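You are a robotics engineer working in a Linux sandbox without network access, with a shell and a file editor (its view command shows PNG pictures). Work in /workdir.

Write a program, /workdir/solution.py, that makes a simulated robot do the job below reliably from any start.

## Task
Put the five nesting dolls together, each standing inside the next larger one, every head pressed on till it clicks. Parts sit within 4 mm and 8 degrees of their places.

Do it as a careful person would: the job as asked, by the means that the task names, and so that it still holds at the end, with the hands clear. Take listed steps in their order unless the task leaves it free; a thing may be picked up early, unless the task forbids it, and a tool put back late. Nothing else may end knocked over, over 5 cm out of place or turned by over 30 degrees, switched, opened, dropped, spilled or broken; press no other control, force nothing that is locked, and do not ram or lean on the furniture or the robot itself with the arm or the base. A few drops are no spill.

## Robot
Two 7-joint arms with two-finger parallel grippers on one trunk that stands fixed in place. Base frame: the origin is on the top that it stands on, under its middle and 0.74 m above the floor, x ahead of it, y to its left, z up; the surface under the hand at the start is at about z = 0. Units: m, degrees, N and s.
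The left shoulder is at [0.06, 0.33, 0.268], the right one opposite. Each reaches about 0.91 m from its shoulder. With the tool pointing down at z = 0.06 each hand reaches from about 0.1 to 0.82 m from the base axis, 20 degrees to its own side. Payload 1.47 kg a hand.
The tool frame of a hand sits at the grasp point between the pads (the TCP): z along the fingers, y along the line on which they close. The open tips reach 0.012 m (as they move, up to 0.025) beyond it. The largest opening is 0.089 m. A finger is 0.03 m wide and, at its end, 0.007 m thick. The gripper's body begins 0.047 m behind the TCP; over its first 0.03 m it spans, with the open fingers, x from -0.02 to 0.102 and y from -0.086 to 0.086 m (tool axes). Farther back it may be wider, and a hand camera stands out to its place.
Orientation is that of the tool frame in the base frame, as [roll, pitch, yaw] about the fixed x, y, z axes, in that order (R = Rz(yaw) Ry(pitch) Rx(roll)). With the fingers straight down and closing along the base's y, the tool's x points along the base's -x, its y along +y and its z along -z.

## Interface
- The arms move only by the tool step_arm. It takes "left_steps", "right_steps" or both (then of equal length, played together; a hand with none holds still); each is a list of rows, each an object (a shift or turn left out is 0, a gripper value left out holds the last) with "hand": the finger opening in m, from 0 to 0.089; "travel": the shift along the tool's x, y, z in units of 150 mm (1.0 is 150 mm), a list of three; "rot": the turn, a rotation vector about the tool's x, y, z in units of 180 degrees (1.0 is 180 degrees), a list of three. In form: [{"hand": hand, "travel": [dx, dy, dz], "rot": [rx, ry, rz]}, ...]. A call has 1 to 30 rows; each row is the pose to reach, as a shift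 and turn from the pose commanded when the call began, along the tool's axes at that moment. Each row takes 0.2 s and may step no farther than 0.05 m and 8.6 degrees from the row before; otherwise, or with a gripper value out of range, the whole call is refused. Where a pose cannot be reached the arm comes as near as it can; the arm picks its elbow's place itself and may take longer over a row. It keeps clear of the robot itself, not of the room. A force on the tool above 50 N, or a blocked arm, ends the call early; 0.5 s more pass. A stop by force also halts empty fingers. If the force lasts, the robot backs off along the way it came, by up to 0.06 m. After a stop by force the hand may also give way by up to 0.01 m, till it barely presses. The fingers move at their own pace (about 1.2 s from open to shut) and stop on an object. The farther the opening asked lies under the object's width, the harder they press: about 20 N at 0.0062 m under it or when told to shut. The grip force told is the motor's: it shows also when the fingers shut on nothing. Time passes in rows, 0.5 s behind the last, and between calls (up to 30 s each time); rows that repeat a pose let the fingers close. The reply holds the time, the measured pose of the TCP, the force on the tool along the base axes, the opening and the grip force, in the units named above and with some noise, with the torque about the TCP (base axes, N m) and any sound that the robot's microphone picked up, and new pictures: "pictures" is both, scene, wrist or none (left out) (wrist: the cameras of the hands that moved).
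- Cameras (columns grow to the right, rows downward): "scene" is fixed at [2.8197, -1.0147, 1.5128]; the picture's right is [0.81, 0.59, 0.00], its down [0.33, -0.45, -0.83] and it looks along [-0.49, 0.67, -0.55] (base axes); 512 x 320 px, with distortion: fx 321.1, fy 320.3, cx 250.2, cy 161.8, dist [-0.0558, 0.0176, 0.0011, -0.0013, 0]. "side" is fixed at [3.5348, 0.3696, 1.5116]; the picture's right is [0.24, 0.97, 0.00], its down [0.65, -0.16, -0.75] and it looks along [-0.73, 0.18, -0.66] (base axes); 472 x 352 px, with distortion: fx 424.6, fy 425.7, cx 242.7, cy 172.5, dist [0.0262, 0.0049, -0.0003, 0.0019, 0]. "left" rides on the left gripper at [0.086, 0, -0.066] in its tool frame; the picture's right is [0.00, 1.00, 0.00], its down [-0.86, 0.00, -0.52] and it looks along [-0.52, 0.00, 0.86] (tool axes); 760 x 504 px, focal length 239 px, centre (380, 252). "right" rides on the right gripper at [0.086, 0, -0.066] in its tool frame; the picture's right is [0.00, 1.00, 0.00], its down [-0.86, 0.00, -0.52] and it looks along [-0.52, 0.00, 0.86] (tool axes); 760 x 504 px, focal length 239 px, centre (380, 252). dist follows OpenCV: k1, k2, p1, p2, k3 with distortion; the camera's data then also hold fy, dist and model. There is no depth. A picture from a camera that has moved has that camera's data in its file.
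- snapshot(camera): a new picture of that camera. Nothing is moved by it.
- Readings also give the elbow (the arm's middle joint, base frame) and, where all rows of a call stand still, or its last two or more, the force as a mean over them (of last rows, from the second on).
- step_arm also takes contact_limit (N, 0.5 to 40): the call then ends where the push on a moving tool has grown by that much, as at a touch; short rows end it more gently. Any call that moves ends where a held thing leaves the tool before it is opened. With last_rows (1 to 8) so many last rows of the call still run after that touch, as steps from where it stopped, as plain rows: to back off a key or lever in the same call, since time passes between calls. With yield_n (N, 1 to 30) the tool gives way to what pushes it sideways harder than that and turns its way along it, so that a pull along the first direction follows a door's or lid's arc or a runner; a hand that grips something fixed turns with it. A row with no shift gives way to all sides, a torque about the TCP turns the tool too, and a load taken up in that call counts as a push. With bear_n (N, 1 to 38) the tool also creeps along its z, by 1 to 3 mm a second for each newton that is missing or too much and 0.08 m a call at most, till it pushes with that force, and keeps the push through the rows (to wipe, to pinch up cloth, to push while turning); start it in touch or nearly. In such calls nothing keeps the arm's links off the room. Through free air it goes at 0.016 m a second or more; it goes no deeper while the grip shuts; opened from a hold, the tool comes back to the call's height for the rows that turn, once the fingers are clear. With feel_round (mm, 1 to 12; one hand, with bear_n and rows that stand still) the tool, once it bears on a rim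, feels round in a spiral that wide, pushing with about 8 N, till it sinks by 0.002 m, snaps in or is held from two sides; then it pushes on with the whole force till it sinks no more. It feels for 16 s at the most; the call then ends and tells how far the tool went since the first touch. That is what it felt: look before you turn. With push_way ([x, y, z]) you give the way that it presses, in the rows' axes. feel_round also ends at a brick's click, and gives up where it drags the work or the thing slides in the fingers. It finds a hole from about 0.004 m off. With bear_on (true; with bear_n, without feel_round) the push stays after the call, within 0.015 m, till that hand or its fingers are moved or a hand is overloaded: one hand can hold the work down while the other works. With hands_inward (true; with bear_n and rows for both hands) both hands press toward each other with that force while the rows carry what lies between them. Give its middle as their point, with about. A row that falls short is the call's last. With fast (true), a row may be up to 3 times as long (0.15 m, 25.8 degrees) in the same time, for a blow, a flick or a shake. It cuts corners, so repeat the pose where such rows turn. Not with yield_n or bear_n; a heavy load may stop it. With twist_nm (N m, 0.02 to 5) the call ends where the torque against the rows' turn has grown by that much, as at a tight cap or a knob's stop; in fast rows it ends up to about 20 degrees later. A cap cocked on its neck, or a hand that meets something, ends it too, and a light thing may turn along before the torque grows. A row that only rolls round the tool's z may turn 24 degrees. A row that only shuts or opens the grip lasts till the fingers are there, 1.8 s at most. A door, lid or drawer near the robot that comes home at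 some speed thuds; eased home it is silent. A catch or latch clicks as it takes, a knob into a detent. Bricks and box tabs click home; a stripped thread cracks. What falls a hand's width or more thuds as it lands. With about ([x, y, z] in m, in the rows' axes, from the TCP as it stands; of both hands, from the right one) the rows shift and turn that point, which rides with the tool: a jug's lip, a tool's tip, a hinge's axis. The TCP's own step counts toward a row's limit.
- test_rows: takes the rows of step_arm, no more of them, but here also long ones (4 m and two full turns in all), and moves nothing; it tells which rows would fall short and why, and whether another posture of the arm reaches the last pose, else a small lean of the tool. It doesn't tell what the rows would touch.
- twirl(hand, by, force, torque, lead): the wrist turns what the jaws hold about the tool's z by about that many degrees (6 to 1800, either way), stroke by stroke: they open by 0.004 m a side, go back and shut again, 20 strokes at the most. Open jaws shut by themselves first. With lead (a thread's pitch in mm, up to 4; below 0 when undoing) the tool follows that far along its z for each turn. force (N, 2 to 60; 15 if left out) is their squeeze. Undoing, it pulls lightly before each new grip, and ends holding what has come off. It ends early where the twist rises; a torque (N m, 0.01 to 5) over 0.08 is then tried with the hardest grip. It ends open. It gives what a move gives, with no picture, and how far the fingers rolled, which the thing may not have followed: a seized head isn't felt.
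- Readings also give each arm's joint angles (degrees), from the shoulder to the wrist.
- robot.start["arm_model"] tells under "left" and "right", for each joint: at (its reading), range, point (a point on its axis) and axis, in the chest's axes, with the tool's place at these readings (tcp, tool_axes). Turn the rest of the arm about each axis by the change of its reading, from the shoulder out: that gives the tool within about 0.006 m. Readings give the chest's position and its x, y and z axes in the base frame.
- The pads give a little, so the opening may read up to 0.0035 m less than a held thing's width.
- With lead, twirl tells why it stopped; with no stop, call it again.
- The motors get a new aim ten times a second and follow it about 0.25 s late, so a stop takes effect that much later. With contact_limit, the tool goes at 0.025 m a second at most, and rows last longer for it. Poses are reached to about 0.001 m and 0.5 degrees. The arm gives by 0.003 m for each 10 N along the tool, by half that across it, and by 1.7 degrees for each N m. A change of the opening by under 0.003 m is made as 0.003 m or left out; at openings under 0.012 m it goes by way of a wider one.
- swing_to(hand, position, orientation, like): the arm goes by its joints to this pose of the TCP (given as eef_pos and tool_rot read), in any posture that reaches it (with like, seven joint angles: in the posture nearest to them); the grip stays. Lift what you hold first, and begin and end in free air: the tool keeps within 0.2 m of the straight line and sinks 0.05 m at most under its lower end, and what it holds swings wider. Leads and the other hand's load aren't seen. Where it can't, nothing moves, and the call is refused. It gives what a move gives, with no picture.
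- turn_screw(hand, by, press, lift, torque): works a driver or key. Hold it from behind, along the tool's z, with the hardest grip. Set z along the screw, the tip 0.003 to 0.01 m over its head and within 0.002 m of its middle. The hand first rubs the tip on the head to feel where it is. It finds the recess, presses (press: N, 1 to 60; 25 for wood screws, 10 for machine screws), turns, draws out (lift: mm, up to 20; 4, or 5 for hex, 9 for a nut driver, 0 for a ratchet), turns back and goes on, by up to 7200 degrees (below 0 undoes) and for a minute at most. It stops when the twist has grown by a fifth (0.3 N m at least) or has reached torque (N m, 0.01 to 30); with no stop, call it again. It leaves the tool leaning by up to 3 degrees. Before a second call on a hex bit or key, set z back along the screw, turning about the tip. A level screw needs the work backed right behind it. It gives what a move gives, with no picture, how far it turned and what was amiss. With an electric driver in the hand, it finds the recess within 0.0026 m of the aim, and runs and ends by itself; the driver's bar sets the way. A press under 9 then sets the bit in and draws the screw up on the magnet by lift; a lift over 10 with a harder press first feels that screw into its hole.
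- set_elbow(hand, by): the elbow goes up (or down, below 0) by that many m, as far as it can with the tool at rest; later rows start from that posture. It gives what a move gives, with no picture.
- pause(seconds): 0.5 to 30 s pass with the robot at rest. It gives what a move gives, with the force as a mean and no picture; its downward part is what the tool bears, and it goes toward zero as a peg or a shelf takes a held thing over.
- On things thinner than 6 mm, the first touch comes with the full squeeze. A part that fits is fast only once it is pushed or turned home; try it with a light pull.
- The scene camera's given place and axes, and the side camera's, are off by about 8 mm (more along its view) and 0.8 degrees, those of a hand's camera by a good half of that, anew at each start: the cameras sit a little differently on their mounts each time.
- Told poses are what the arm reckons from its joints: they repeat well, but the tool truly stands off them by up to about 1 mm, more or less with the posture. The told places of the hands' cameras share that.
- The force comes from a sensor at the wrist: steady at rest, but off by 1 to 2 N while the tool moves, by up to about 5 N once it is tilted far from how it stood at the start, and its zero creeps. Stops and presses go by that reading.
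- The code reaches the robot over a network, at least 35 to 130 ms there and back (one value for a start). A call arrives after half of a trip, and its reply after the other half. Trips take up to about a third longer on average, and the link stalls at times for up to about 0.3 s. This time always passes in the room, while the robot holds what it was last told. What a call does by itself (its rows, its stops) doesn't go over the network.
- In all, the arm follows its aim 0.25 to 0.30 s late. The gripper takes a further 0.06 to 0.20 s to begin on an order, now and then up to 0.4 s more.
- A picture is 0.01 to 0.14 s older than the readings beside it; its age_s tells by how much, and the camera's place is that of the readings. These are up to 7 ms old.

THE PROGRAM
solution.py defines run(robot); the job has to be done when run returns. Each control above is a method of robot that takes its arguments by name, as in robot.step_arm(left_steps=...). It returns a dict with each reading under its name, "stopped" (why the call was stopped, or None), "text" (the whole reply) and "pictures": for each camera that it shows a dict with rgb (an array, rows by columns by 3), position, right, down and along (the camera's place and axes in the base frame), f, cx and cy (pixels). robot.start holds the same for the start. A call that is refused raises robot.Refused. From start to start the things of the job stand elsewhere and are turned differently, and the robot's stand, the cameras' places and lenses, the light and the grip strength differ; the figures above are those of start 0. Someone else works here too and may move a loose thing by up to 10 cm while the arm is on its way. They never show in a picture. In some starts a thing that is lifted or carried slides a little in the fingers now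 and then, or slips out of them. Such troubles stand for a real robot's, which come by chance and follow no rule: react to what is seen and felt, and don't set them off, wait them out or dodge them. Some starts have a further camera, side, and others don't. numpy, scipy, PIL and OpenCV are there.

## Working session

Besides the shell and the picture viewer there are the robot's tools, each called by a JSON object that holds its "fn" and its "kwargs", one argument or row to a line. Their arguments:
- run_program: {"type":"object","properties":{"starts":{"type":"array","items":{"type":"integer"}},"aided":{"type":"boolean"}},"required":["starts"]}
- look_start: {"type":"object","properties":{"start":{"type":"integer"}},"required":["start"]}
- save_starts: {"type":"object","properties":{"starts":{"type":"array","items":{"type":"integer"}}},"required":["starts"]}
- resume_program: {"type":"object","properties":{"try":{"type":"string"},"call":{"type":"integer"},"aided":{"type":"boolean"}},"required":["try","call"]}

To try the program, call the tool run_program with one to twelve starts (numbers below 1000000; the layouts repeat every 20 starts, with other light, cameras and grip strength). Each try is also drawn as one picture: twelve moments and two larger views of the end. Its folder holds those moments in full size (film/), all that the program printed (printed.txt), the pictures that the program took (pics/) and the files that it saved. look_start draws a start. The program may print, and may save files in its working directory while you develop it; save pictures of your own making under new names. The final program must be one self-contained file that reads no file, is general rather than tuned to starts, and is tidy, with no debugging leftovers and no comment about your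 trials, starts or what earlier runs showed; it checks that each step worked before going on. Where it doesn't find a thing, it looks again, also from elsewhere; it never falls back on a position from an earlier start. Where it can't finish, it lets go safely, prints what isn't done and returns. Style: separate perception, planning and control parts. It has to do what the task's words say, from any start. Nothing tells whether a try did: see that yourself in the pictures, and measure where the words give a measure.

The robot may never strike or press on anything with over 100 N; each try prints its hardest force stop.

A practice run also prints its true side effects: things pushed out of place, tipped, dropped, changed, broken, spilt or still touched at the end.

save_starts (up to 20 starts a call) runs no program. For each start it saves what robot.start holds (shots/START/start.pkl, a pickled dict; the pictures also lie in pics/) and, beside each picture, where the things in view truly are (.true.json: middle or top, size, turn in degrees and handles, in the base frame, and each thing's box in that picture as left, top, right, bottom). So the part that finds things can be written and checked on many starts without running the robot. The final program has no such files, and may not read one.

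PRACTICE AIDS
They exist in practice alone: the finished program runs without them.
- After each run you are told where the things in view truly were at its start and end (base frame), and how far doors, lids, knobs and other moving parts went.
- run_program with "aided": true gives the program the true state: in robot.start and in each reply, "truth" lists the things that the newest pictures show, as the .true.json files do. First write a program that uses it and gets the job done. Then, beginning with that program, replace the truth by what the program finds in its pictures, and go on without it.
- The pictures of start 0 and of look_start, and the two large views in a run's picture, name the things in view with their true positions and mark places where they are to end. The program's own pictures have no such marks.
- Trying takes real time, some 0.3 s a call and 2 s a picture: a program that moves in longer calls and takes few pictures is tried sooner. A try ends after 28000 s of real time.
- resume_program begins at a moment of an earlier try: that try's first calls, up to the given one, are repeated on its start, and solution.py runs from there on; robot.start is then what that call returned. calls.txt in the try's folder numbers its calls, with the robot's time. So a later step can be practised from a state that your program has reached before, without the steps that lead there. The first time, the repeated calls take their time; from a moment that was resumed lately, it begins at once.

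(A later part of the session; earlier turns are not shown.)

```bash
cd /workdir && cat dev/p2_perception.py | head -520
```

```text
# ======================================================================================
# Perception
# ======================================================================================

# After white balance: hue, how far it may be off, and the saturation from which it counts.
PAINT_TONES = ((18, 7, 0.52), (41, 6.5, 0.48), (122, 52, 0.2), (222, 26, 0.28), (0, 9, 0.42))
WOOD_TONE, CREAM_TONE, BOARD_TONE = (31.5, 6.5, 0.27), (39, 8, 0.2), (20, 16, 0.18)
SHADED_YELLOW_TONE = (34, 6.5, 0.5)  # the hue of wood, but more vivid for its brightness
WORK_AREA = np.array([(-0.15, -0.62), (0.9, 0.62)])
GOOD_MATCH, POOR_MATCH = 0.36, 0.18
ONE_SIDED_BIAS = 0.00035  # a skirt of which only the near side shows seems this much nearer


def ramp(x, low, high):
    return np.clip((x - low) / (high - low), 0, 1)


def white_balanced(rgb):
    """The picture scaled so that its bright, pale parts (the table top) are 1, 1, 1."""
    pixels = rgb[::4, ::4].reshape(-1, 3).astype(float)
    pixels = pixels[(pixels.max(1) < 250) & (pixels.min(1) > 0.6 * pixels.max(1))]
    brightness = pixels.sum(1)
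    white = np.median(pixels[brightness >= 0.75 * np.percentile(brightness, 97)], 0)
    return (rgb / white).astype(np.float32)


class Mount:
    """How a hand camera sits in the tool frame: its told pose, and a correction along its own axes."""

    def __init__(self, picture, tool):
        axes = np.array([picture["right"], picture["down"], picture["along"]]).T
        self.told = Pose(tool.to_local(picture["position"]), Rotation.from_matrix(tool.axes.T @ axes).as_matrix())
        self.correction, self.pose = np.zeros(6), self.told

    def correct(self, step):
        self.correction = self.correction + step
        self.pose = self.told.then(Pose(self.correction[:3], Rotation.from_rotvec(self.correction[3:]).as_matrix()))


class View:
    """One picture of a hand camera, with the colours in it sorted."""

    def __init__(self, picture, mount, tool, opening):
        self.focal, self.centre = picture["f"], np.array([picture["cx"], picture["cy"]]) - 0.5
        self.mount, self.tool = mount, tool
        self.image = cv2.GaussianBlur(white_balanced(picture["rgb"]), (0, 0), 0.7)
        hue, saturation, value = cv2.split(cv2.cvtColor(self.image, cv2.COLOR_RGB2HSV))
        saturation = saturation * value / (value + 0.02)
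        lit = ramp(saturation * value, 0.02, 0.045)

        def share(tone, spread, least):
            return (lit * ramp(-np.abs(wrap(hue - tone)), -1.25 * spread, -0.75 * spread)
                    * ramp(saturation, least - 0.06, least + 0.06))

        self.paints = [share(*tone) for tone in PAINT_TONES]
        vivid = ramp(saturation - 0.08 / (value + 0.01), 0.39, 0.47)
        self.paints[1] = np.maximum(self.paints[1], share(*SHADED_YELLOW_TONE) * vivid)
        unpainted = np.clip(1 - sum(self.paints), 0, 1)
        self.wood = np.maximum(share(*WOOD_TONE), share(*CREAM_TONE)) * unpainted
        self.plain = (unpainted - self.wood) * ramp(value, 0.08, 0.16)
        brightest = cv2.dilate(value * self.wood, np.ones((15, 15))) + 1e-3
        self.hollow = self.wood * (1 - ramp(value / brightest, 0.55, 0.8) * ramp(saturation, 0.55, 0.42))
        self.board = self.plain * (share(*BOARD_TONE) - ramp(saturation, 0.2, 0.12) * ramp(value, 0.2, 0.4))
        self.open = self._open_pixels(opening)

    @property
    def camera(self):
        return self.tool.then(self.mount.pose)

    def _open_pixels(self, opening):
        """1 where the hand itself doesn't block the view."""
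        mask = np.zeros(self.wood.shape, np.uint8)
        mask[1:-1, 1:-1] = 1
        for box in finger_boxes(opening) + [PALM_BOX]:
            corners = self.project(self.tool.to_world(np.array(list(itertools.product(*box)))))
            cv2.fillConvexPoly(mask, cv2.convexHull(corners.astype(np.int32)), 0)
        return cv2.erode(mask, np.ones((3, 3))).astype(np.float32)

    def beside(self, pieces):
        """1 where none of the pieces is in the picture."""
        mask = np.ones_like(self.open)
        for piece in pieces:
            if self.camera.to_local(piece.middle)[2] > piece.shape.bound / 2:
                hull = cv2.convexHull(self.project(piece.surface()).astype(np.int32))
                cv2.fillConvexPoly(mask, hull, 0)
                cv2.polylines(mask, [hull], True, 0, 4)
        return mask

    def around(self, piece):
        """The same view with the piece blanked out."""
        view = copy.copy(self)
        view.open = self.open * self.beside([piece])
        return view

    def project(self, points):
        local = self.camera.to_local(points)
        return self.centre + self.focal * local[..., :2] / np.maximum(local[..., 2:], 1e-3)

    def ray(self, pixel):
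        return unit(self.camera.axes @ np.r_[(pixel - self.centre) / self.focal, 1])

    @staticmethod
    def sample(image, pixels):
        """The image at a two-dimensional array of pixels; 0 outside it."""
        return cv2.remap(image, np.clip(pixels, -9, 9999).astype(np.float32), None, cv2.INTER_LINEAR)

    def evidence(self, size, known):
        """Per pixel and material, how much it speaks for a doll of that size being there.

        The bare wood of the known skirts speaks for no other.
        """
        paint, plain = self.paints[size], self.plain
        unclaimed = self.beside(piece for piece in known if piece.shape.kind == "skirt")
        wood, hollow = self.wood * unclaimed, self.hollow * unclaimed
        return np.dstack([paint - 0.8 * plain + 0.3 * wood - 0.6 * self.hollow,
                          0.8 * wood - 0.4 * self.hollow - 0.4 * plain - 0.3 * paint,
                          hollow - 0.8 * plain - paint,
                          -0.7 * paint - 0.3 * self.wood,
                          0.3 * (wood + self.paints[1] * unclaimed) - 0.1 * plain]) * self.open[..., None]


class Matcher:
    """Scores poses of one doll's pieces by the colours that they would cover; with a board, also by their rest."""

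    def __init__(self, size, views, known=(), board=None):
        self.size, self.views, self.board, self.cup = size, views, board, None
        self.evidence = [view.evidence(size, known) for view in views]

    def within(self, skirt):
        """A matcher for what isn't on the ground but in that skirt, if any, and so partly hidden."""
        matcher = copy.copy(self)
        matcher.cup, matcher.board = skirt, None
        return matcher

    def _over_the_rim(self, points, sight):
        mouth = self.cup.foot + self.cup.axis * self.cup.shape.height
        below = (mouth - points) @ self.cup.axis
        crossing = points + sight * (below / np.maximum(sight @ self.cup.axis, 1e-6))[..., None]
        return (below < 0) | (np.linalg.norm(crossing - mouth, axis=-1) < self.cup.shape.radius - WALL)

    def _cover(self, shape, middles, axes):
        """For each view: the pixels of the patches, the areas they show and the evidence there."""
        places, areas, materials = shape.patches
        turned = frames_along(axes).transpose(0, 2, 1)
        points, normals = places @ turned + middles[:, None], areas @ turned
        for view, evidence in zip(self.views, self.evidence):
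            sight = view.camera.at - points
            shown = np.maximum(np.einsum("ijk,ijk->ij", sight, normals), 0)
            shown *= view.focal ** 2 / np.einsum("ijk,ijk->ij", sight, sight) ** 1.5
            if self.cup:
                shown *= self._over_the_rim(points, sight)
            pixels = view.project(points)
            yield view, pixels, shown, view.sample(evidence, pixels)[:, np.arange(len(places)), materials]

    def scores(self, shape, middles, axes):
        scores = sum((shown * votes).sum(1) for _, _, shown, votes in self._cover(shape, middles, axes))
        return scores - 0.25 * np.abs(scores) * unrest(self.board, shape, middles, axes) if self.board else scores

    def quality(self, piece, others=()):
        """The share of the piece's paint and wood that shows as such where in sight, and the share in sight."""
        total = seen = whole = 1e-9
        materials = piece.shape.patches[2]
        for view, pixels, shown, _ in self._cover(piece.shape, piece.middle[None], piece.axis[None]):
            shown = shown * (materials <= WOOD)
            clear = shown * ~hidden(piece.surface(), view.camera.at, others) * view.sample(view.open, pixels)
            total += np.sum(clear * np.where(materials == PAINT, view.sample(view.paints[self.size], pixels),
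                                             view.sample(view.wood, pixels)))
            seen += np.sum(clear)
            whole += np.sum(shown)
        return total / max(seen, 20.0), seen / whole

    def spots(self):
        """Sight lines (origin, direction) through the larger blobs of the doll's paint."""
        found = []
        for view in self.views:
            mask = (view.paints[self.size] * view.open > 0.5).astype(np.uint8)
            mask = cv2.morphologyEx(mask, cv2.MORPH_OPEN, np.ones((2, 2)))
            _, _, stats, centres = cv2.connectedComponentsWithStats(
                cv2.morphologyEx(mask, cv2.MORPH_CLOSE, np.ones((5, 5))))
            origin = view.camera.at
            for area, centre in zip(stats[1:, cv2.CC_STAT_AREA], centres[1:]):
                ray = view.ray(centre)
                if area < 8 or ray[2] > -0.25:
                    continue
                distance = (0.02 - origin[2]) / ray[2]
                place = origin + distance * ray
                slant = ray @ view.camera.axes[:, 2]
                extent = area * slant ** 3 * (distance / view.focal / RADII[self.size]) ** 2
                if 0.1 < extent < 12 and np.all((place[:2] > WORK_AREA[0]) & (place[:2] < WORK_AREA[1])):
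                    found.append((extent, place, origin, ray))
        kept = []
        for spot in sorted(found, key=lambda spot: -spot[0]):
            if all(np.linalg.norm(spot[1] - other[1]) > 0.8 * RADII[self.size] for other in kept):
                kept.append(spot)
        return [spot[2:] for spot in kept[:12]]

    def search(self, shape, origin, ray, ground):
        """Likely poses of the shape near a sight line, resting at about that height."""
        steps = np.linspace(-0.8, 0.8, 5) * shape.radius
        shifts = np.array(list(itertools.product(steps, steps, [0])))
        starts = []
        for tilt, headings in ((0, 1), (180, 1), (shape.lying_tilt, 12)):
            middles = origin + ray * (ground + shape.rest_height(tilt) - origin[2]) / ray[2] + shifts
            for heading in np.arange(headings) * 360 / headings:
                axis = turn(level(heading), tilt) @ UP
                scores = self.scores(shape, middles, axis[None])
                starts.append((scores.max(), Piece(shape, middles[scores.argmax()], axis)))
        best = [starts[0]] + sorted(starts[1:], key=lambda start: -start[0])[:3]
        return [self.climb(piece) for score, piece in best if score > 0]

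    def climb(self, piece, reach=0.3):
        """Improves a pose by a shrinking random search; reach is in radii and in radians."""
        random = np.random.default_rng(0)
        shape, middle, axis = piece.shape, piece.middle, piece.axis
        for spread in reach * 0.78 ** np.arange(9):
            middles = middle + random.normal(0, spread * shape.radius, (48, 3)) * (0.7, 0.7, 0.4)
            axes = unit(axis + random.normal(0, spread, (48, 3)))
            middles[0], axes[0] = middle, axis
            best = np.argsort(-self.scores(shape, middles, axes))[:5]
            middle, axis = middles[best].mean(0), unit(axes[best].mean(0))
        return Piece(shape, middle, axis)

    def score(self, piece):
        return self.scores(piece.shape, piece.middle[None], piece.axis[None])[0]


def hidden(points, eye, pieces):
    """Which points have one of the pieces between them and the eye."""
    rays = unit(eye - points)
    blocked = np.zeros(len(points), bool)
    for piece in pieces:
        along = np.sum((piece.middle - points) * rays, 1)
        near = np.linalg.norm(points + rays * along[:, None] - piece.middle, axis=1) < piece.shape.bound
        if near.any():
            steps = along[near, None] + np.linspace(-1, 1, 24) * piece.shape.bound
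            gaps = piece.gap_to(points[near, None] + steps[..., None] * rays[near, None])
            blocked[near] |= np.any((gaps < -0.0004) & (steps > 0.001), 1)
    return blocked


def overlap(a, b):
    """Whether two pieces, taken as solid, would take the same room."""
    if np.linalg.norm(a.middle - b.middle) > a.shape.bound + b.shape.bound:
        return False
    return max(np.mean(a.gap_to(b.surface()) < -0.002), np.mean(b.gap_to(a.surface()) < -0.002)) > 0.12


def model_edges(piece, eye):
    """The edges that the piece shows: points, outward directions across the sight, material inside."""
    frame = Pose(piece.foot, frames_along(piece.axis))
    eye = frame.to_local(eye)
    points, normals, materials = piece.shape.mesh
    facing = np.sum((eye - points) * normals, -1)
    materials = np.broadcast_to(materials[:, None], facing.shape)
    edges = []
    for direction in (0, 1):
        facing2, points2, normals2, materials2 = (
            np.roll(array, -1, direction) for array in (facing, points, normals, materials))
        crossing = facing * facing2 < 0
        crossing[-1] = False
        share = (facing[crossing] / (facing - facing2)[crossing])[:, None]
        edges.append((points[crossing] * (1 - share) + points2[crossing] * share,
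                      unit(normals[crossing] * (1 - share) + normals2[crossing] * share),
                      np.where(facing > 0, materials, materials2)[crossing]))
    for material, place, faces, outward in piece.shape.rings:
        ring, outward, *faces = revolve(np.array([place, outward, *faces], float), 64)
        shown = np.all([np.sum(unit(eye - ring) * face, 1) > 0.1 for face in faces], 0)
        across = unit(np.cross(np.cross(UP, ring), eye - ring))
        across *= np.sign(np.sum(across * outward, 1))[:, None]
        edges.append((ring[shown], across[shown], np.full(shown.sum(), material)))
    points, across, materials = (np.concatenate(column) for column in zip(*edges))
    keep = materials != DARK
    return frame.to_world(points[keep]), across[keep] @ frame.axes.T, materials[keep]


def measure_edges(piece, view, others, reach):
    """Seeks the piece's edges up to `reach` pixels from where they are expected.

    Returns the model points in sight, their directions (in pixels per metre) and the offsets found
    (in pixels; huge where there is no edge).
    """
    eye = view.camera.at
    points, across, materials = model_edges(piece, eye)
    shown = ~hidden(points, eye, [piece, *others]) & (view.camera.to_local(points)[:, 2] > 0.02)
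    if not shown.any():
        return np.zeros((0, 3)), np.zeros((0, 3)), np.zeros(0)
    points, across, materials = points[shown], across[shown], materials[shown, None]
    pixels = view.project(points)
    slope = (view.project(points + 1e-4 * across) - pixels) / 1e-4
    steps = np.arange(-reach - 2, reach + 2.1, 0.5)
    lines = pixels[:, None] + steps[:, None] * unit(slope)[:, None]
    colours = view.sample(view.image, lines)
    change = np.linalg.norm(colours[:, 5:-3] - colours[:, 3:-5], axis=2)
    inside = np.select([materials == PAINT, materials == WOOD],
                       [view.sample(view.paints[piece.shape.size], lines), view.sample(view.wood, lines)],
                       -2 * np.log(colours.sum(2) + 0.03))
    if piece.shape.kind != "skirt":
        inside = inside + 0.4 * view.sample(view.wood, lines) * (materials == PAINT)  # the face and the apron
    fitting = ramp(inside[:, :-8] - inside[:, 8:], 0.0, 0.4)
    fitting = ndimage.maximum_filter1d(fitting, 3, axis=1)
    fitting *= ndimage.minimum_filter1d(view.sample(view.open, lines), 7, axis=1)[:, 4:-4] > 0.99
    before, here, after = change[:, :-2], change[:, 1:-1], change[:, 2:]
    offsets = steps[5:-5]
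    merit = (here >= before) & (here > after) & (here > 0.012)
    merit = merit * np.sqrt(here) * fitting[:, 1:-1] * np.exp(-0.5 * (offsets / reach) ** 2)
    best = np.arange(len(points)), merit.argmax(1)
    fine = 0.25 * (after - before)[best] / np.maximum((2 * here - before - after)[best], 1e-6)
    found = (merit[best] > 0) & (fitting[:, 1:-1][best] > 0.5)
    across = across * np.linalg.norm(slope, axis=1, keepdims=True)
    in_sight = view.sample(view.open, pixels[None])[0] > 0.99
    return points[in_sight], across[in_sight], np.where(found, offsets[best[1]] + fine, 1e6)[in_sight]


def motion_rows(points, across, pivot):
    """How edge offsets change with a small shift, and a small turn about the pivot."""
    return np.hstack([across, np.cross(points - pivot, across)])


def edge_weights(offsets, reach):
    return 1 / (1 + (offsets / (0.25 * reach)) ** 2)


def edge_support(piece, views, others=()):
    """About the share of the piece's edges that the views show where they should be."""
    offsets = np.concatenate([measure_edges(piece, view, others, 3)[2] for view in views])
    return np.sum(edge_weights(offsets, 3)) / (len(offsets) + 10)


def nudged(piece, step):
    return Piece(piece.shape, piece.middle + step[:3], Rotation.from_rotvec(step[3:]).apply(piece.axis))


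def stiffness(shift, degrees, axes=np.eye(3), lever=np.zeros(3)):
    """The weight that ties a pose: a shift or turn of that much counts as one edge point a pixel off.

    Both are along the given axes; the shift is that of the point at `lever` from the middle.
    """
    spread = np.r_[np.broadcast_to(shift, 3), np.broadcast_to(np.radians(degrees), 3)]
    rows = np.block([[axes.T, np.cross(lever, axes.T)], [np.zeros((3, 3)), axes.T]]) / spread[:, None]
    return rows.T @ rows


def fit_piece(piece, views, others=(), trust=None, reaches=(5, 4, 3, 2, 2, 2)):
    """Fits a pose to the edges in the views; `trust` ties it to the pose that it starts from."""
    trust = stiffness(0.01, 20) if trust is None else trust
    moved = np.zeros(6)
    for reach in reaches:
        normal, pull = trust.copy(), -trust @ moved
        for view in views:
            points, across, offsets = measure_edges(piece, view, others, reach)
            rows = motion_rows(points, across, piece.middle)
            weighted = rows.T * edge_weights(offsets, reach)
            normal += weighted @ rows
            pull += weighted @ offsets
        step = np.linalg.solve(normal, pull)
        moved += step
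        piece = nudged(piece, step)
    return piece


def fit_load(load, share, view):
    """Finds a held piece again: it may have slid down between the pads, or swung about them.

    The load is given and returned in the tool frame; it is held at that share of its height.
    One that hangs straight by its dome has no cause to swing.
    """
    tool, pivot = view.tool, load.point_at(share)
    down = unit(tool.axes[2] * (-1, 0, -1))
    hangs = share == DOME and angle_between(load.axis, -UP) < 10
    slides = np.arange(0, 0.15 * load.shape.full_height if hangs else 0.016, 0.003)
    trust = stiffness((0.0001 if hangs else 0.001) + 0.0003 * np.abs(down), (0.2, 0.1 if hangs else 1, 0.2),
                      tool.axes, tool.axes @ (pivot - load.middle))
    matcher, fits = Matcher(load.shape.size, [view]), []
    for slide, swing in itertools.product(slides, (0,) if hangs else (0, -10, 10, -22, 22, -35, 35)):
        swung = turn((0, 1, 0), swing)
        start = load.carried_by(Pose(pivot + slide * down - swung @ pivot, swung))
        piece = fit_piece(start.carried_by(tool), [view], trust=trust, reaches=(4, 3, 3, 2, 2))
        support = edge_support(piece, [view]) * matcher.quality(piece)[0]
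        fits.append(((support + 0.01) * (1 - abs(swing) / 100) * (1 - 15 * slide), piece))
    return best_of(fits).carried_by(tool.inverse())


def calibrate_roughly(mount, pieces, views):
    """Finds the camera's level offset from how the pieces' colours seem to shift as the wrist turns."""
    steps = np.linspace(-0.036, 0.036, 25)
    shifts = np.array(list(itertools.product(steps, steps, [0])))
    rows, seen = [0.05 * np.eye(4)], [np.zeros(4)]
    for view in views:
        if np.linalg.norm(lean_of(view.tool)) < 5:
            scores = sum(Matcher(piece.shape.size, [view]).scores(piece.shape, piece.middle + shifts, piece.axis[None])
                         for piece in pieces)
            if scores.max() > 50:
                rows.append(np.hstack([np.eye(2), -view.tool.axes[:2, :2]]))
                seen.append(shifts[scores.argmax(), :2])
    shift, offset = np.linalg.lstsq(np.vstack(rows), np.concatenate(seen), rcond=None)[0].reshape(2, 2)
    mount.correct(np.r_[offset @ mount.pose.axes[:2], 0, 0, 0])
    return [replace(piece, middle=piece.middle + np.r_[shift, 0]) for piece in pieces]


def calibrate(mount, pieces, views):
    """Fits the camera's mount and the pieces together, to views with the wrist turned variously."""
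    pieces, trust = calibrate_roughly(mount, pieces, views), stiffness(0.006, 0.8)
    for reach in (14, 14, 12, 12, 9, 9, 7, 7, 5, 5, 4, 3, 2, 2, 2):
        normal = np.kron(np.eye(len(pieces) + 1), stiffness(0.004, 12 / reach))
        pull = np.zeros(len(normal))
        normal[:6, :6], pull[:6] = trust, -trust @ mount.correction
        for (index, piece), view in itertools.product(enumerate(pieces, 1), views):
            others = [other for other in pieces if other is not piece]
            points, across, offsets = measure_edges(piece, view, others, reach)
            rows = np.hstack([-motion_rows(points, across, view.camera.at) @ np.kron(np.eye(2), view.camera.axes),
                              motion_rows(points, across, piece.middle)])
            weighted = rows.T * edge_weights(offsets, reach)
            slots = np.r_[0:6, 6 * index:6 * index + 6]
            normal[np.ix_(slots, slots)] += weighted @ rows
            pull[slots] += weighted @ offsets
        steps = np.linalg.solve(normal, pull).reshape(-1, 6)
        mount.correct(steps[0])
        pieces = [nudged(piece, step) for piece, step in zip(pieces, steps[1:])]
    return pieces


def find_board(views):
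    """The pose of the work board, a brown rectangle on the pale table, or None."""
    cell, half = 0.004, 72
    x, y = np.meshgrid(*(np.arange(low, high, cell) for low, high in WORK_AREA.T), indexing="ij")
    plane = np.dstack([x, y, np.full_like(x, BOARD_TOP)])
    votes = seen = 0
    for view in views:
        pixels = view.project(plane)
        votes += view.sample(view.board * view.open, pixels)
        seen += view.sample(view.open, pixels)
    votes /= np.maximum(seen, 1)
    around = plane[:2 * half + 1, :2 * half + 1] - plane[half, half]

    def pattern(heading, shift=(0, 0)):
        depth = board_depth(Pose(np.r_[shift, 0], turn(UP, heading)), around)
        return np.tanh(depth / cell) * np.exp(-(depth / 0.02) ** 2)

    matches = [cv2.filter2D(votes, -1, pattern(heading), borderType=cv2.BORDER_CONSTANT)
               for heading in range(0, 180, 3)]
    step, i, j = np.unravel_index(np.argmax(matches), np.shape(matches))
    window = np.pad(votes, half)[i:i + 2 * half + 1, j:j + 2 * half + 1]
    best = optimize.minimize(lambda v: -np.sum(window * pattern(3 * step + v[2], v[:2] * cell)),
                             np.zeros(3), method="Powell", options={"xtol": 0.02})
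    if -best.fun < 0.15 * np.abs(pattern(0)).sum():
        return None
    return Pose(plane[i, j] + np.r_[best.x[:2] * cell, 0], turn(UP, 3 * step + best.x[2]))


def pierces_wall(piece, skirt):
    """Whether the piece would be partly inside the skirt and partly beside it."""
    points = piece.surface()
    beside = ((points - skirt.foot) @ skirt.axis < skirt.shape.height - 0.004) & (skirt.gap_to(points) > 0.002)
    return overlap(piece, skirt) and beside.mean() > 0.05


def fits_into(shape, other):
    return other.kind == "skirt" and other.size > shape.size


def caps(head, skirt):
    """Whether the one is the other's head and lies loose on its mouth."""
    return ((head.shape.kind, skirt.shape.kind) == ("head", "skirt") and head.shape.size == skirt.shape.size
            and angle_between(head.axis, skirt.axis) < 35
            and np.linalg.norm(head.foot - skirt.point_at(SEAM)) < 0.6 * skirt.shape.radius + 0.003)


def clash(a, b):
    """Whether two pieces can't both be where they are said to be."""
    if caps(a, b) or caps(b, a):
        return False
    if fits_into(b.shape, a.shape):
        a, b = b, a
    return pierces_wall(a, b) if fits_into(a.shape, b.shape) else overlap(a, b)


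def cup_of(piece, others):
    """The skirt that the piece is in, or None."""
    return next((other for other in others if fits_into(piece.shape, other.shape) and overlap(piece, other)), None)


def is_borne(piece, others):
    """Whether the piece rests on the ground or on another one."""
    return piece.lowest > -0.012 and (piece.lowest < BOARD_TOP + 0.015
                                      or any(other.gap_to(piece.surface()).min() < 0.003 for other in others))


def candidates(matcher, shape, known, guesses=()):
    """The poses at which the views show the shape, as (score, piece): on the ground or in a skirt."""
    pieces = [matcher.climb(guess, 0.15) for guess in guesses]
    spots = matcher.spots()
    for origin, ray in spots:
        pieces += matcher.search(shape, origin, ray, BOARD_TOP / 2)
    tries = [(matcher, piece, 1.0) for piece in pieces if not cup_of(piece, known)]
    for skirt in known:
        mouth = skirt.foot + skirt.axis * skirt.shape.height
        if fits_into(shape, skirt.shape) and any(
                np.linalg.norm(np.cross(mouth - origin, ray)) < 1.5 * skirt.shape.radius for origin, ray in spots):
            inside = matcher.within(skirt)
            upright = standing(shape, skirt.foot + FLOOR * skirt.axis, skirt.axis)
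            tries.append((inside, inside.climb(upright, 0.06), 1.3))
            for ground in (skirt.lowest + FLOOR, skirt.highest - shape.radius / 2):
                tries += [(inside, piece, 1.0) for piece in inside.search(shape, skirt.middle, -UP, ground)]
    found = []
    for judge, piece, likelihood in tries:
        if (is_borne(piece, known) and not any(clash(piece, other) for other in known)
                and judge.quality(piece, [other for other in known if other is not judge.cup])[0] > GOOD_MATCH):
            found.append((likelihood * judge.score(piece), piece))
    return [(score, piece) for score, piece in found if score > 0]


def capped(matcher, skirt):
    """The skirt and its head, as (score, piece), if the views show the head lying loose on it."""
    matcher = matcher.within(None)
    head = matcher.climb(seated(SHAPES[matcher.size, "head"], skirt), 0.2)
    quality, share = matcher.quality(head)
    if caps(head, skirt) and quality > 2 * GOOD_MATCH and share > 0.3:
        return [(matcher.score(head) / 2, skirt), (matcher.score(head), head)]
    return []
```

```bash
cd /workdir && sed -n '520,700p' dev/p2_perception.py; cat dev/p9_debug.py dev/p10_inject.py
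```

```text
def best_of(found):
    return max(found, key=lambda candidate: candidate[0], default=(0, None))[1]


class Sightings(dict):
    """Pieces by their shapes."""

    def __missing__(self, shape):
        raise Setback(f"the {shape.name} is out of sight")


class World:
    """What is known of the table: the board and the pieces that aren't shut away or in the hand."""

    def __init__(self, board):
        self.board, self.pieces = board, Sightings()
        self.closed = 0  # the largest doll that is closed, with all smaller ones in it

    def expected(self):
        return [shape for (size, kind), shape in SHAPES.items()
                if (size == self.closed if kind == "doll" else size > self.closed)]

    def besides(self, *shapes):
        return [piece for shape, piece in self.pieces.items() if shape not in shapes]

    def record(self, *pieces):
        self.pieces.update({piece.shape: piece for piece in pieces})

    def record_closed(self, skirt):
        self.closed = skirt.shape.size
        self.pieces = Sightings({shape: piece for shape, piece in self.pieces.items() if shape.size > self.closed})
        self.record(standing(SHAPES[self.closed, "doll"], skirt.foot))

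    def find_all(self, views, held=None):
        """Finds the pieces anew, the large ones first; returns the shapes that weren't seen."""
        before, self.pieces = self.pieces, Sightings()
        for size in reversed(range(len(COLOURS))):
            if size < self.closed:
                break
            known = self.besides()
            found = [piece for _, piece in self._find_doll(Matcher(size, views, known, self.board), before, held)]
            self.record(*(self.refined(piece, views, known + [other for other in found if other is not piece])
                          for piece in found))
            if size == self.closed + 1 and self.is_capped():
                self.record(seated(SHAPES[self.closed, "doll"], self.pieces[SHAPES[size, "skirt"]]))
                break
        return [shape for shape in self.expected() if shape not in self.pieces and shape is not held]

    def _find_doll(self, matcher, before, held):
        """The pieces of one doll that explain the most of its colour, as (score, piece)."""
        skirt, head, doll = (SHAPES.get((matcher.size, kind)) for kind in ("skirt", "head", "doll"))

        def seek(shape):
            guesses = [before[shape]] if shape in before else []
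            found = [] if shape in (held, None) else candidates(matcher, shape, self.besides(), guesses)
            return sorted(found, key=lambda candidate: -candidate[0])[:14]

        if held is doll:
            return []
        skirts, heads = seek(skirt), seek(head)
        choices = [[], *([one] for one in skirts + heads)]
        choices += [[one, other] for one in skirts for other in heads if not overlap(one[1], other[1])]
        if matcher.size == self.closed + 1 and held is None and skirt in before:
            feet = [before[skirt].foot] + [whole.foot for _, whole in seek(doll)[:1] if whole.tilt < 15]
            choices += [capped(matcher, standing(skirt, foot)) for foot in feet]
        halves = max(choices, key=lambda choice: sum(score for score, _ in choice))
        return halves if matcher.size > self.closed else self._whole_or_apart(seek(doll)[:1], halves)

    def _whole_or_apart(self, whole, halves):
        """Reopens the count if a closed doll is seen to have come apart."""
        if len(halves) == 2:
            (skirt_score, skirt), (head_score, head) = halves
            apart = np.linalg.norm(head.middle - skirt.middle) > 0.7 * skirt.shape.full_height
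            if apart and skirt_score + head_score > 1.4 * sum(score for score, _ in whole):
                self.closed -= 1
                return halves
        return whole

    def find_one(self, shape, views):
        """Finds one piece anew in close views, and refines its neighbours; None if it isn't in them."""
        others = self.besides(shape)
        guesses = [self.pieces[shape]] if shape in self.pieces else []
        piece = best_of(candidates(Matcher(shape.size, views, others, self.board), shape, others, guesses))
        if piece:
            piece = self.refined(piece, views, others)
            self.record(piece)
        return piece

    def refined(self, piece, views, others):
        """The piece fitted to its edges; where it stands on flat ground, exactly upright."""
        if cup_of(piece, others):
            return fit_piece(piece, views, others, stiffness(0.0005, 2))
        if any(caps(other, piece) for other in others):
            return fit_piece(piece, views, others, stiffness((0.0005, 0.0005, 0.00002), 0.05))
        piece = fit_piece(piece, views, others)
        depth = board_depth(self.board, piece.foot)
        ground = BOARD_TOP * (depth > 0)
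        if piece.tilt > 12 or -piece.shape.radius - 0.003 < depth < 0.006 or abs(piece.foot[2] - ground) > 0.004:
            return piece
        foot, trust = np.r_[piece.middle[:2], ground], stiffness((0.01, 0.01, 0.0004), 0.02)
        fits = [fit_piece(standing(piece.shape, foot + shift), views, others, trust, (4, 3, 2, 2))
                for shift in (0, *(0.0025 * level(heading) for heading in (0, 120, 240)))]
        return max(fits, key=lambda fit: edge_support(fit, views, others))

    def displaced(self, views):
        """The shapes whose recorded places are well in view and don't show them."""
        gone = []
        for shape, piece in self.pieces.items():
            quality, share = Matcher(shape.size, views).quality(piece, self.besides(shape))
            if share > 0.4 and quality < POOR_MATCH and not any(caps(other, piece) for other in self.besides()):
                gone.append(shape)
        return gone

    def is_capped(self):
        """Whether the head that is next in turn lies loose on its skirt."""
        head, skirt = (self.pieces.get(SHAPES[self.closed + 1, kind]) for kind in ("head", "skirt"))
        return bool(head and skirt and caps(head, skirt))

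    def holds_doll(self, skirt):
        """Whether the closed doll stands down on the floor of that skirt."""
        doll = self.pieces.get(SHAPES[self.closed, "doll"])
        if doll is None:
            return False
        off = doll.point_at(DOME) - seated(doll.shape, skirt).point_at(DOME)
        return (abs(off @ skirt.axis) < 0.003 and np.linalg.norm(off) < 0.0055
                and angle_between(doll.axis, skirt.axis) < 25)




# ---- development logging (not part of the final program)
import pickle, time, traceback, builtins
np.set_printoptions(precision=1, suppress=True, linewidth=200)
_L = open('log.txt', 'w'); _R = []; _T = {}; _run = run; _n = [0]
def dbg(*a): builtins.print(*a, file=_L, flush=True)
def print(*a): builtins.print(*a); dbg('!!', *a)
def tname(s):
    return 'orange baby doll' if s.size == 0 else f'{COLOURS[s.size]} doll {"head" if s.kind == "doll" else s.kind}'
def fmt(p):
    if isinstance(p, Shape): return p.name
    if isinstance(p, Pose): return f'<{p.at*1e3} h{heading_of(p):.0f} l{np.linalg.norm(lean_of(p)):.0f}>'
    if isinstance(p, Grip): return f'grip(p{angle_between(p.load.axis,-UP):.0f} foot{p.load.foot*1e3})'
    if isinstance(p, Arm): return p.side
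    if isinstance(p, list): return '[' + ','.join(fmt(x) for x in p if isinstance(x, Shape)) + f']#{len(p)}'
    if isinstance(p, View): return 'view'
    if not isinstance(p, Piece): return str(p)
    t = _T.get(tname(p.shape)); m = p.point_at(0.71) if p.shape.kind == 'doll' and p.shape.size else p.middle
    return f'{p.shape.name}{p.middle*1e3} t{p.tilt:.1f}' + (f' (err{(m-t["centre"])*1e3} T{t["tilt"]})' if t else '')
def _trace(cls, name, after=None):
    f = getattr(cls, name)
    def g(self, *a, **k):
        if after is None: dbg(f'#{_n[0]}', name, *map(fmt, a))
        r = f(self, *a, **k)
        if after: dbg(f'#{_n[0]}   ', name, '->', after(self, r))
        return r
    setattr(cls, name, g)
for _m in 'use survey inspect pick release put_down relocate stand_in press_on recover'.split(): _trace(Job, _m)
_trace(World, 'find_one', lambda s, r: fmt(r)); _trace(Job, 'check_skirt', lambda s, r: fmt(r))
_trace(World, 'find_all', lambda s, r: 'missing ' + fmt(r) + ' board ' + fmt(s.board) + ''.join('\n        ' + fmt(p) for p in s.pieces.values()))
_trace(Job, 'check_load', lambda s, r: fmt(s.arm.grip) + ' ' + fmt(s.arm.load))
_d = World.displaced
def _disp(s, v):
    r = _d(s, v)
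    if r: dbg('    displaced', fmt(r))
    return r
World.displaced = _disp
class _Rob:
    def __init__(s, robot): s.r = robot; s.start = robot.start; s.Refused = robot.Refused
    def __getattr__(s, name):
        def f(**k):
            r = getattr(s.r, name)(**k); _n[0] += 1
            for t in r.get('truth') or []: _T[t['name']] = t
            if name == 'test_rows':
                if 'short' in r['text']: dbg('      test:', r['text'][:200])
                return r
            h = k.get('hand') or ('left' if 'left_steps' in k else 'right')
            heard = [l for l in r['text'].splitlines() if l.startswith('heard')]
            if r['stopped'] or heard or k.get('contact_limit', 0) > 5:
                dbg(f'#{_n[0]}      t{r["time_s"]}', r[h+'_eef_pos'], 'F', r[h+'_contact_force'], 'w', r[h+'_width'], r[h+'_grip_force'], (r['stopped'] or '')[:90], heard, [int(q) for q in r[h+'_joint angles']])
            if r['pictures']:
                j = _J[0]; a = next(a for a in j.arms if a.side == h)
                pk = lambda p: ((p.shape.size, p.shape.kind), p.middle, p.axis)
                _R.append(dict(n=_n[0], h=h, r={k: v for k, v in r.items() if k != 'pictures'}, mount=(a.mount.pose.at, a.mount.pose.axes),
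                    pic={k: v for k, v in r['pictures'][h].items() if k != 'rgb'}, closed=j.world and j.world.closed, board=j.world and (j.world.board.at, j.world.board.axes),
                    pieces=j.world and [pk(p) for p in j.world.pieces.values()], grip=a.grip and (pk(a.grip.load), a.grip.width)))
            return r
        return f
_J = []; _i = Job.__init__
def _init(s, robot): _J.append(s); _i(s, robot)
Job.__init__ = _init
def run(robot):
    t0 = time.time()
    try: _run(_Rob(robot))
    except Exception: dbg(traceback.format_exc()); raise
    finally:
        pickle.dump(_R, open('log.pkl', 'wb')); dbg('real %.0f cpu %.0f pictures %d' % (time.time()-t0, time.process_time(), len(_R)))
MAX_SETBACKS, MAX_STEPS = 7, 30
# ---- development only: extra drops, to practise the recovery
_get = _Rob.__getattr__; _drops = [0]; _rng = []
def _inject(s, name):
    f = _get(s, name)
    if name != 'step_arm': return f
    if not _rng: _rng.append(np.random.default_rng(int(s.start['pictures']['left']['rgb'].sum())))
    def g(**k):
        arm = _J[0].arm; key = arm and arm.side + '_steps'
        if arm and arm.grip and not k.get('pictures') and _drops[0] < 4 and _rng[0].random() < 0.009 * len(k[key]) * (0.3 if k.get('contact_limit') else 1.5):
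            _drops[0] += 1
            r = f(**dict(k, **{key: k[key][:_rng[0].integers(1, len(k[key]) + 1)]}))
            if r['stopped'] or 'heard' in r['text']: return r
            dbg('INJECT drop', r[arm.side + '_eef_pos'])
            f(**{key: [{'hand': min(0.089, r[arm.side + '_width'] + 0.012)}] * 2})
            f(**{key: [{'travel': [0, 0, -0.2]}] * 2})
            return f(**{key: [{'hand': 0.0}] * 3})
        return f(**k)
    return g
_Rob.__getattr__ = _inject
MAX_SETBACKS, MAX_STEPS = 12, 45
```

```bash
cd /workdir && sed -n '1,330p' dev/p4_control.py
```

```text
# ======================================================================================
# Control
# ======================================================================================

TRAVEL_STEP, CARRY_STEP, NEAR_STEP, PRESS_STEP = 0.04, 0.02, 0.004, 0.001  # metres a row
HOME_HEIGHT, TOUCH_FORCE = 0.28, 4
PRESS_TRIES = ((12, 0), (15, 0.0015), (18, -0.0015), (22, 0))  # newtons, metres aside
MAX_SETBACKS, MAX_STEPS = 30, 80


class Link:
    """The robot, its latest readings and what it has heard."""

    def __init__(self, robot):
        self.robot, self.readings, self.sounds = robot, robot.start, []

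    def call(self, control, **arguments):
        try:
            self.readings = getattr(self.robot, control)(**arguments)
        except self.robot.Refused as refusal:
            raise Unreachable(f"{control} was refused: {refusal}") from refusal
        self.sounds += [line for line in self.readings["text"].splitlines() if line.startswith("heard")]
        return self.readings

    def heard_click(self):
        return any("snap" in line or "click" in line for line in self.sounds)


def rows_to(poses, start):
    """The rows that take the tool from the start through the poses, without a jump at half a turn."""
    rows, last = [], np.zeros(3)
    for pose in poses:
        spin = Rotation.from_matrix(start.axes.T @ pose.axes).as_rotvec() / np.pi
        last = min(spin, spin - 2 * unit(spin), key=lambda option: np.linalg.norm(option - last))
        rows.append({"travel": (start.to_local(pose.at) / 0.15).tolist(), "rot": last.tolist()})
    return rows


def resampled(poses, step, degrees):
    """Poses along the same way after the first, at most that far and that many degrees apart."""
    places = np.array([pose.at for pose in poses])
    turns = Rotation.from_matrix([pose.axes for pose in poses])
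    efforts = np.maximum(np.linalg.norm(np.diff(places, axis=0), axis=1) / step,
                         np.degrees((turns[1:] * turns[:-1].inv()).magnitude()) / degrees)
    run = np.r_[0, np.cumsum(efforts + 1e-6)]
    marks = np.linspace(0, run[-1], int(np.ceil(run[-1])) + 1)[1:]
    places = np.stack([np.interp(marks, run, column) for column in places.T], 1)
    return [Pose(*pair) for pair in zip(places, Slerp(run, turns)(marks).as_matrix())]


class Arm:
    """One arm with its gripper and hand camera."""

    def __init__(self, link, side):
        self.link, self.side = link, side
        model = link.readings["arm_model"][side]
        self.shoulder = np.add(model["point"][0], link.readings["chest position"])
        self.joint_sense = model["axis"][0][2]
        self.mount = Mount(link.readings["pictures"][side], self.tool)
        self.grip, self.calibrated, self.parked = None, False, False

    @property
    def tool(self):
        readings = self.link.readings
        return Pose(np.array(readings[f"{self.side}_eef_pos"]),
                    Rotation.from_euler("xyz", readings[f"{self.side}_tool_rot"], degrees=True).as_matrix())

    @property
    def opening(self):
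        return self.link.readings[f"{self.side}_width"]

    @property
    def load(self):
        """The held piece in the base frame, or None."""
        return self.grip and self.grip.load.carried_by(self.tool)

    @property
    def askew(self):
        """Whether the elbow has wandered far round to one side."""
        return abs(self.link.readings[f"{self.side}_joint angles"][2]) > 60

    def body(self):
        """Points over the hand and what it holds, in the tool frame."""
        points = hand_points(self.opening)
        return np.vstack([points, self.grip.load.surface()]) if self.grip else points

    def _step(self, rows, **options):
        stopped = self.link.call("step_arm", **{f"{self.side}_steps": rows}, **options)["stopped"]
        if self.grip and (self.opening < 0.6 * self.grip.width or "left the tool" in (stopped or "")):
            name, self.grip = self.grip.load.shape.name, None
            raise Setback(f"the {name} slipped out of the fingers")
        return stopped

    def follow(self, *legs, step=TRAVEL_STEP, **options):
        """Goes along the legs, each a list of poses; returns whether it got to the end."""
        poses = [self.tool]
        for leg in legs:
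            poses += resampled([poses[-1], *leg], step, 7.5) + leg[-1:]
        for first in range(1, len(poses), 23):
            if self._step(rows_to(poses[first:first + 23], self.tool), **options):
                return False
        return True

    def move(self, pose, step=CARRY_STEP):
        if not self.follow([pose], step=step):
            raise Setback("the arm was stopped on its way")

    def feel(self, *poses, force=TOUCH_FORCE, step=NEAR_STEP):
        """Goes gently through the poses; returns whether it touched something on the way."""
        return not self.follow(*([pose] for pose in poses), step=step, contact_limit=force)

    def can_follow(self, route, *after):
        marks = [route[0], *resampled(route[:-1], 0.08, 25)[-26:], route[-1], *after]
        try:
            reply = self.link.robot.test_rows(**{f"{self.side}_steps": rows_to(marks, self.tool)})
        except self.link.robot.Refused:
            return False
        return "fall short" not in reply["text"]

    def set_opening(self, opening):
        if opening == 0 or abs(opening - self.opening) > 0.003:
            self._step([{"hand": float(opening)}] * 3)

    def swing(self, pose, posture=None):
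        """Goes by the joints: into the given posture, or else a plain one with the elbow up."""
        toward = bearing(pose.at - self.shoulder)
        plain = [self.joint_sense * toward, -15, 0, 125, 0, 70, self.joint_sense * wrap(toward - heading_of(pose))]
        self.link.call("swing_to", hand=self.side, position=pose.at.tolist(), like=posture or plain,
                       orientation=Rotation.from_matrix(pose.axes).as_euler("xyz", degrees=True).tolist())
        self.parked = False

    def park(self):
        """Swings aside, with the bulge of the shoulder turned away from the other arm's work."""
        if not self.parked:
            heading = 50 * np.sign(self.shoulder[1])
            pose = Pose(self.shoulder * (1, 1, 0) + 0.47 * level(heading) + 0.4 * UP, tool_down(heading))
            self.swing(pose)
            with contextlib.suppress(Unreachable):
                self.swing(pose, [-145, 0, 95, 90, 0, 90, 0])
            self.parked = True

    def last_view(self):
        return View(self.link.readings["pictures"][self.side], self.mount, self.tool, self.opening)

    def look(self):
        self._step([{}], pictures="wrist")
        return self.last_view()


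class Job:
    """Decides step by step from what is seen, and carries the steps out."""

    def __init__(self, robot):
        self.link = Link(robot)
        self.arms = [Arm(self.link, side) for side in ("left", "right")]
        self.arm = self.world = None
        self.views, self.inspected = [], None  # the latest close views, and the arm and piece while they are fresh

    # ----- the course of the job

    def run(self):
        """Returns whether the dolls were put together."""
        self.begin()
        setbacks, upset = 0, False
        for _ in range(MAX_STEPS):
            try:
                if upset:
                    self.recover()
                upset = False
                if self.next_step():
                    return True
            except Setback as setback:
                print(f"Looking again: {setback}.")
                setbacks, upset = setbacks + 1, True
                if setbacks > MAX_SETBACKS:
                    break
        return False

    def begin(self):
        """Finds the board and takes up work with the arm that reaches it best."""
        views = [arm.last_view() for arm in self.arms]
        board = find_board(views)
        for arm, heading in itertools.product(self.arms, (40, 0)):
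            if board is None:
                heading *= np.sign(arm.shoulder[1])
                arm.swing(Pose(arm.shoulder * (1, 1, 0) + 0.5 * level(heading) + 0.35 * UP, tool_down(heading)))
                views.append(arm.look())
                board = find_board(views)
        if board is None:
            raise Setback("the work board wasn't found")
        self.world = World(board)

    def next_step(self):
        """Does the next thing that is needed; returns True when nothing is left to do."""
        world = self.world
        if self.arm is None or not self.arm.calibrated:
            self.use(self.handiest(*world.board.to_world(np.outer((0.7, -0.7), (BOARD_SIZE[0], 0, 0)))))
        doll = SHAPES[world.closed, "doll"]
        if world.closed == len(COLOURS) - 1:
            return self.inspect(doll).tilt < 4 or self.relocate(doll)
        skirt, head = SHAPES[world.closed + 1, "skirt"], SHAPES[world.closed + 1, "head"]
        part = head if world.holds_doll(world.pieces[skirt]) else doll
        self.use(self.handiest(world.pieces[skirt].middle, world.pieces[part].middle))
        for shape in (skirt, part):
            if self.shortfall(self.arm, world.pieces[shape].middle) > 0.025:
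                return self.relocate(shape, world.board.at)
        if world.is_capped():
            if self.link.heard_click():
                return world.record_closed(world.pieces[skirt])
        else:
            piece = self.inspect(skirt)
            if overlap(world.pieces[doll], piece) and not world.find_one(doll, self.views):
                raise Setback(f"the {doll.name} isn't in the {skirt.name}")
            if not self.is_ready(piece):
                return self.relocate(skirt)
            part = head if world.holds_doll(piece) else doll
        piece = self.inspect(part)
        pose = self.reachable_pose(piece, doll) if world.is_capped() else self.reachable_pose(piece)
        if pose is None:
            return self.relocate(part)
        self.pick(piece, straight_grip(part), pose)
        return self.press_on(skirt) if part is head else self.stand_in(skirt)

    def recover(self):
        """Gets clear, sets down what is still in the hand and looks at the whole table."""
        if self.arm is None or not self.arm.calibrated:
            return
        if self.arm.grip:
            try:
                self.set_aside()
            except Setback:
                if self.arm.grip:
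                    self.survey(thorough=False)
                    self.set_aside()
        self.arm.move(self.planner().raised(self.arm.tool.shifted(0.03 * UP), self.arm.body(), 0.06))
        self.arm.set_opening(MAX_OPENING)
        self.go_home()
        self.survey()

    def finish(self):
        """Lets go of what is still held and takes the hand away."""
        if self.arm is None:
            return
        try:
            if self.arm.grip:
                self.set_aside()
        except Setback:
            if self.arm.grip:
                self.arm.feel(self.arm.tool.shifted(-UP * self.arm.load.lowest))
                self.release()
        self.go_home()

    # ----- arms and ways

    def planner(self, *without):
        return Planner(self.arm.shoulder, [arm.shoulder for arm in self.arms], self.world.board,
                       self.world.besides(*without))

    @staticmethod
    def shortfall(arm, *points):
        """How far the worst of the points lies outside the arm's easy range; negative inside."""
        spans = np.linalg.norm((np.array(points) - arm.shoulder)[:, :2], axis=1)
        return max(EASY_SPAN[0] - 0.05 - spans.min(), spans.max() - EASY_SPAN[1])

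    def handiest(self, *points):
        if self.arm and self.shortfall(self.arm, *points) <= 0.025:
            return self.arm
        return min(self.arms, key=lambda arm: self.shortfall(arm, *points))

    def go_home(self):
        """Takes the hand up and away, and the arm into its plain posture."""
        home = self.planner().home(HOME_HEIGHT)
        with contextlib.suppress(Unreachable):
            self.travel(home)
        self.arm.swing(home)

    def use(self, arm):
        """Parks the other arm and brings this one in, calibrating its camera the first time."""
        if arm is not self.arm:
            if self.arm:
                self.go_home()
            for other in self.arms:
                if other is not arm:
                    other.park()
            self.arm = arm
            arm.swing(self.planner().home(HOME_HEIGHT))
        elif arm.askew:
            self.go_home()
        if not arm.calibrated:
            views = [] if any(other.calibrated for other in self.arms) else self.first_look()
            views += self.look_from(self.planner().calibration_poses())
            self.world.record(*calibrate(arm.mount, self.world.besides(), views))
            arm.calibrated = True
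            self.survey(views[:3] + views[-1:] if len(views) > 6 else None)

    def first_reachable(self, rated, grip, tries=6):
        """The best of the rated poses for a grip that the arm can truly get to and leave, or None."""
        planner, tried = self.planner(), []
        for _, pose, *_ in rated:
            if len(tried) >= tries:
                break
            if any(angle_between(pose.axes[:, 1], other.axes[:, 1]) < 20
                   and np.linalg.norm(pose.at - other.at) < 0.02 for other in tried):
                continue
            tried.append(pose)
            route = next(planner.routes(self.arm.tool, backed_off(pose, grip), hand_points(grip.opening)))
            if self.arm.can_follow(route, pose, pose.shifted(0.03 * UP)):
                return pose
        return None

    def reachable_pose(self, piece, *disregarded):
        """A tool pose that has the piece in the straight grip, clear of the other pieces, or None."""
        grip = straight_grip(piece.shape)
        return self.first_reachable(self.planner(piece.shape, *disregarded).poses_for(grip, piece), grip)

    def travel(self, pose):
        arm = self.arm
        if arm.grip:
            self.world.pieces.pop(arm.grip.load.shape, None)
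        routes = self.planner().routes(arm.tool, pose, arm.body(), arm.grip and arm.grip.load)
        route = next(filter(arm.can_follow, itertools.islice(routes, 0, 12, 4)), None)
        if route is None:
            raise Unreachable("the arm has no way to a pose")
        if not arm.follow(route[:1], route[1:-1], route[-1:], step=CARRY_STEP if arm.grip else TRAVEL_STEP):
            raise Setback("the arm was stopped on its way")
        if np.linalg.norm(arm.tool.at - pose.at) > 0.005 or np.linalg.norm(arm.tool.axes - pose.axes) > 0.1:
            raise Unreachable("the arm fell short of a pose")

    # ----- looking
```

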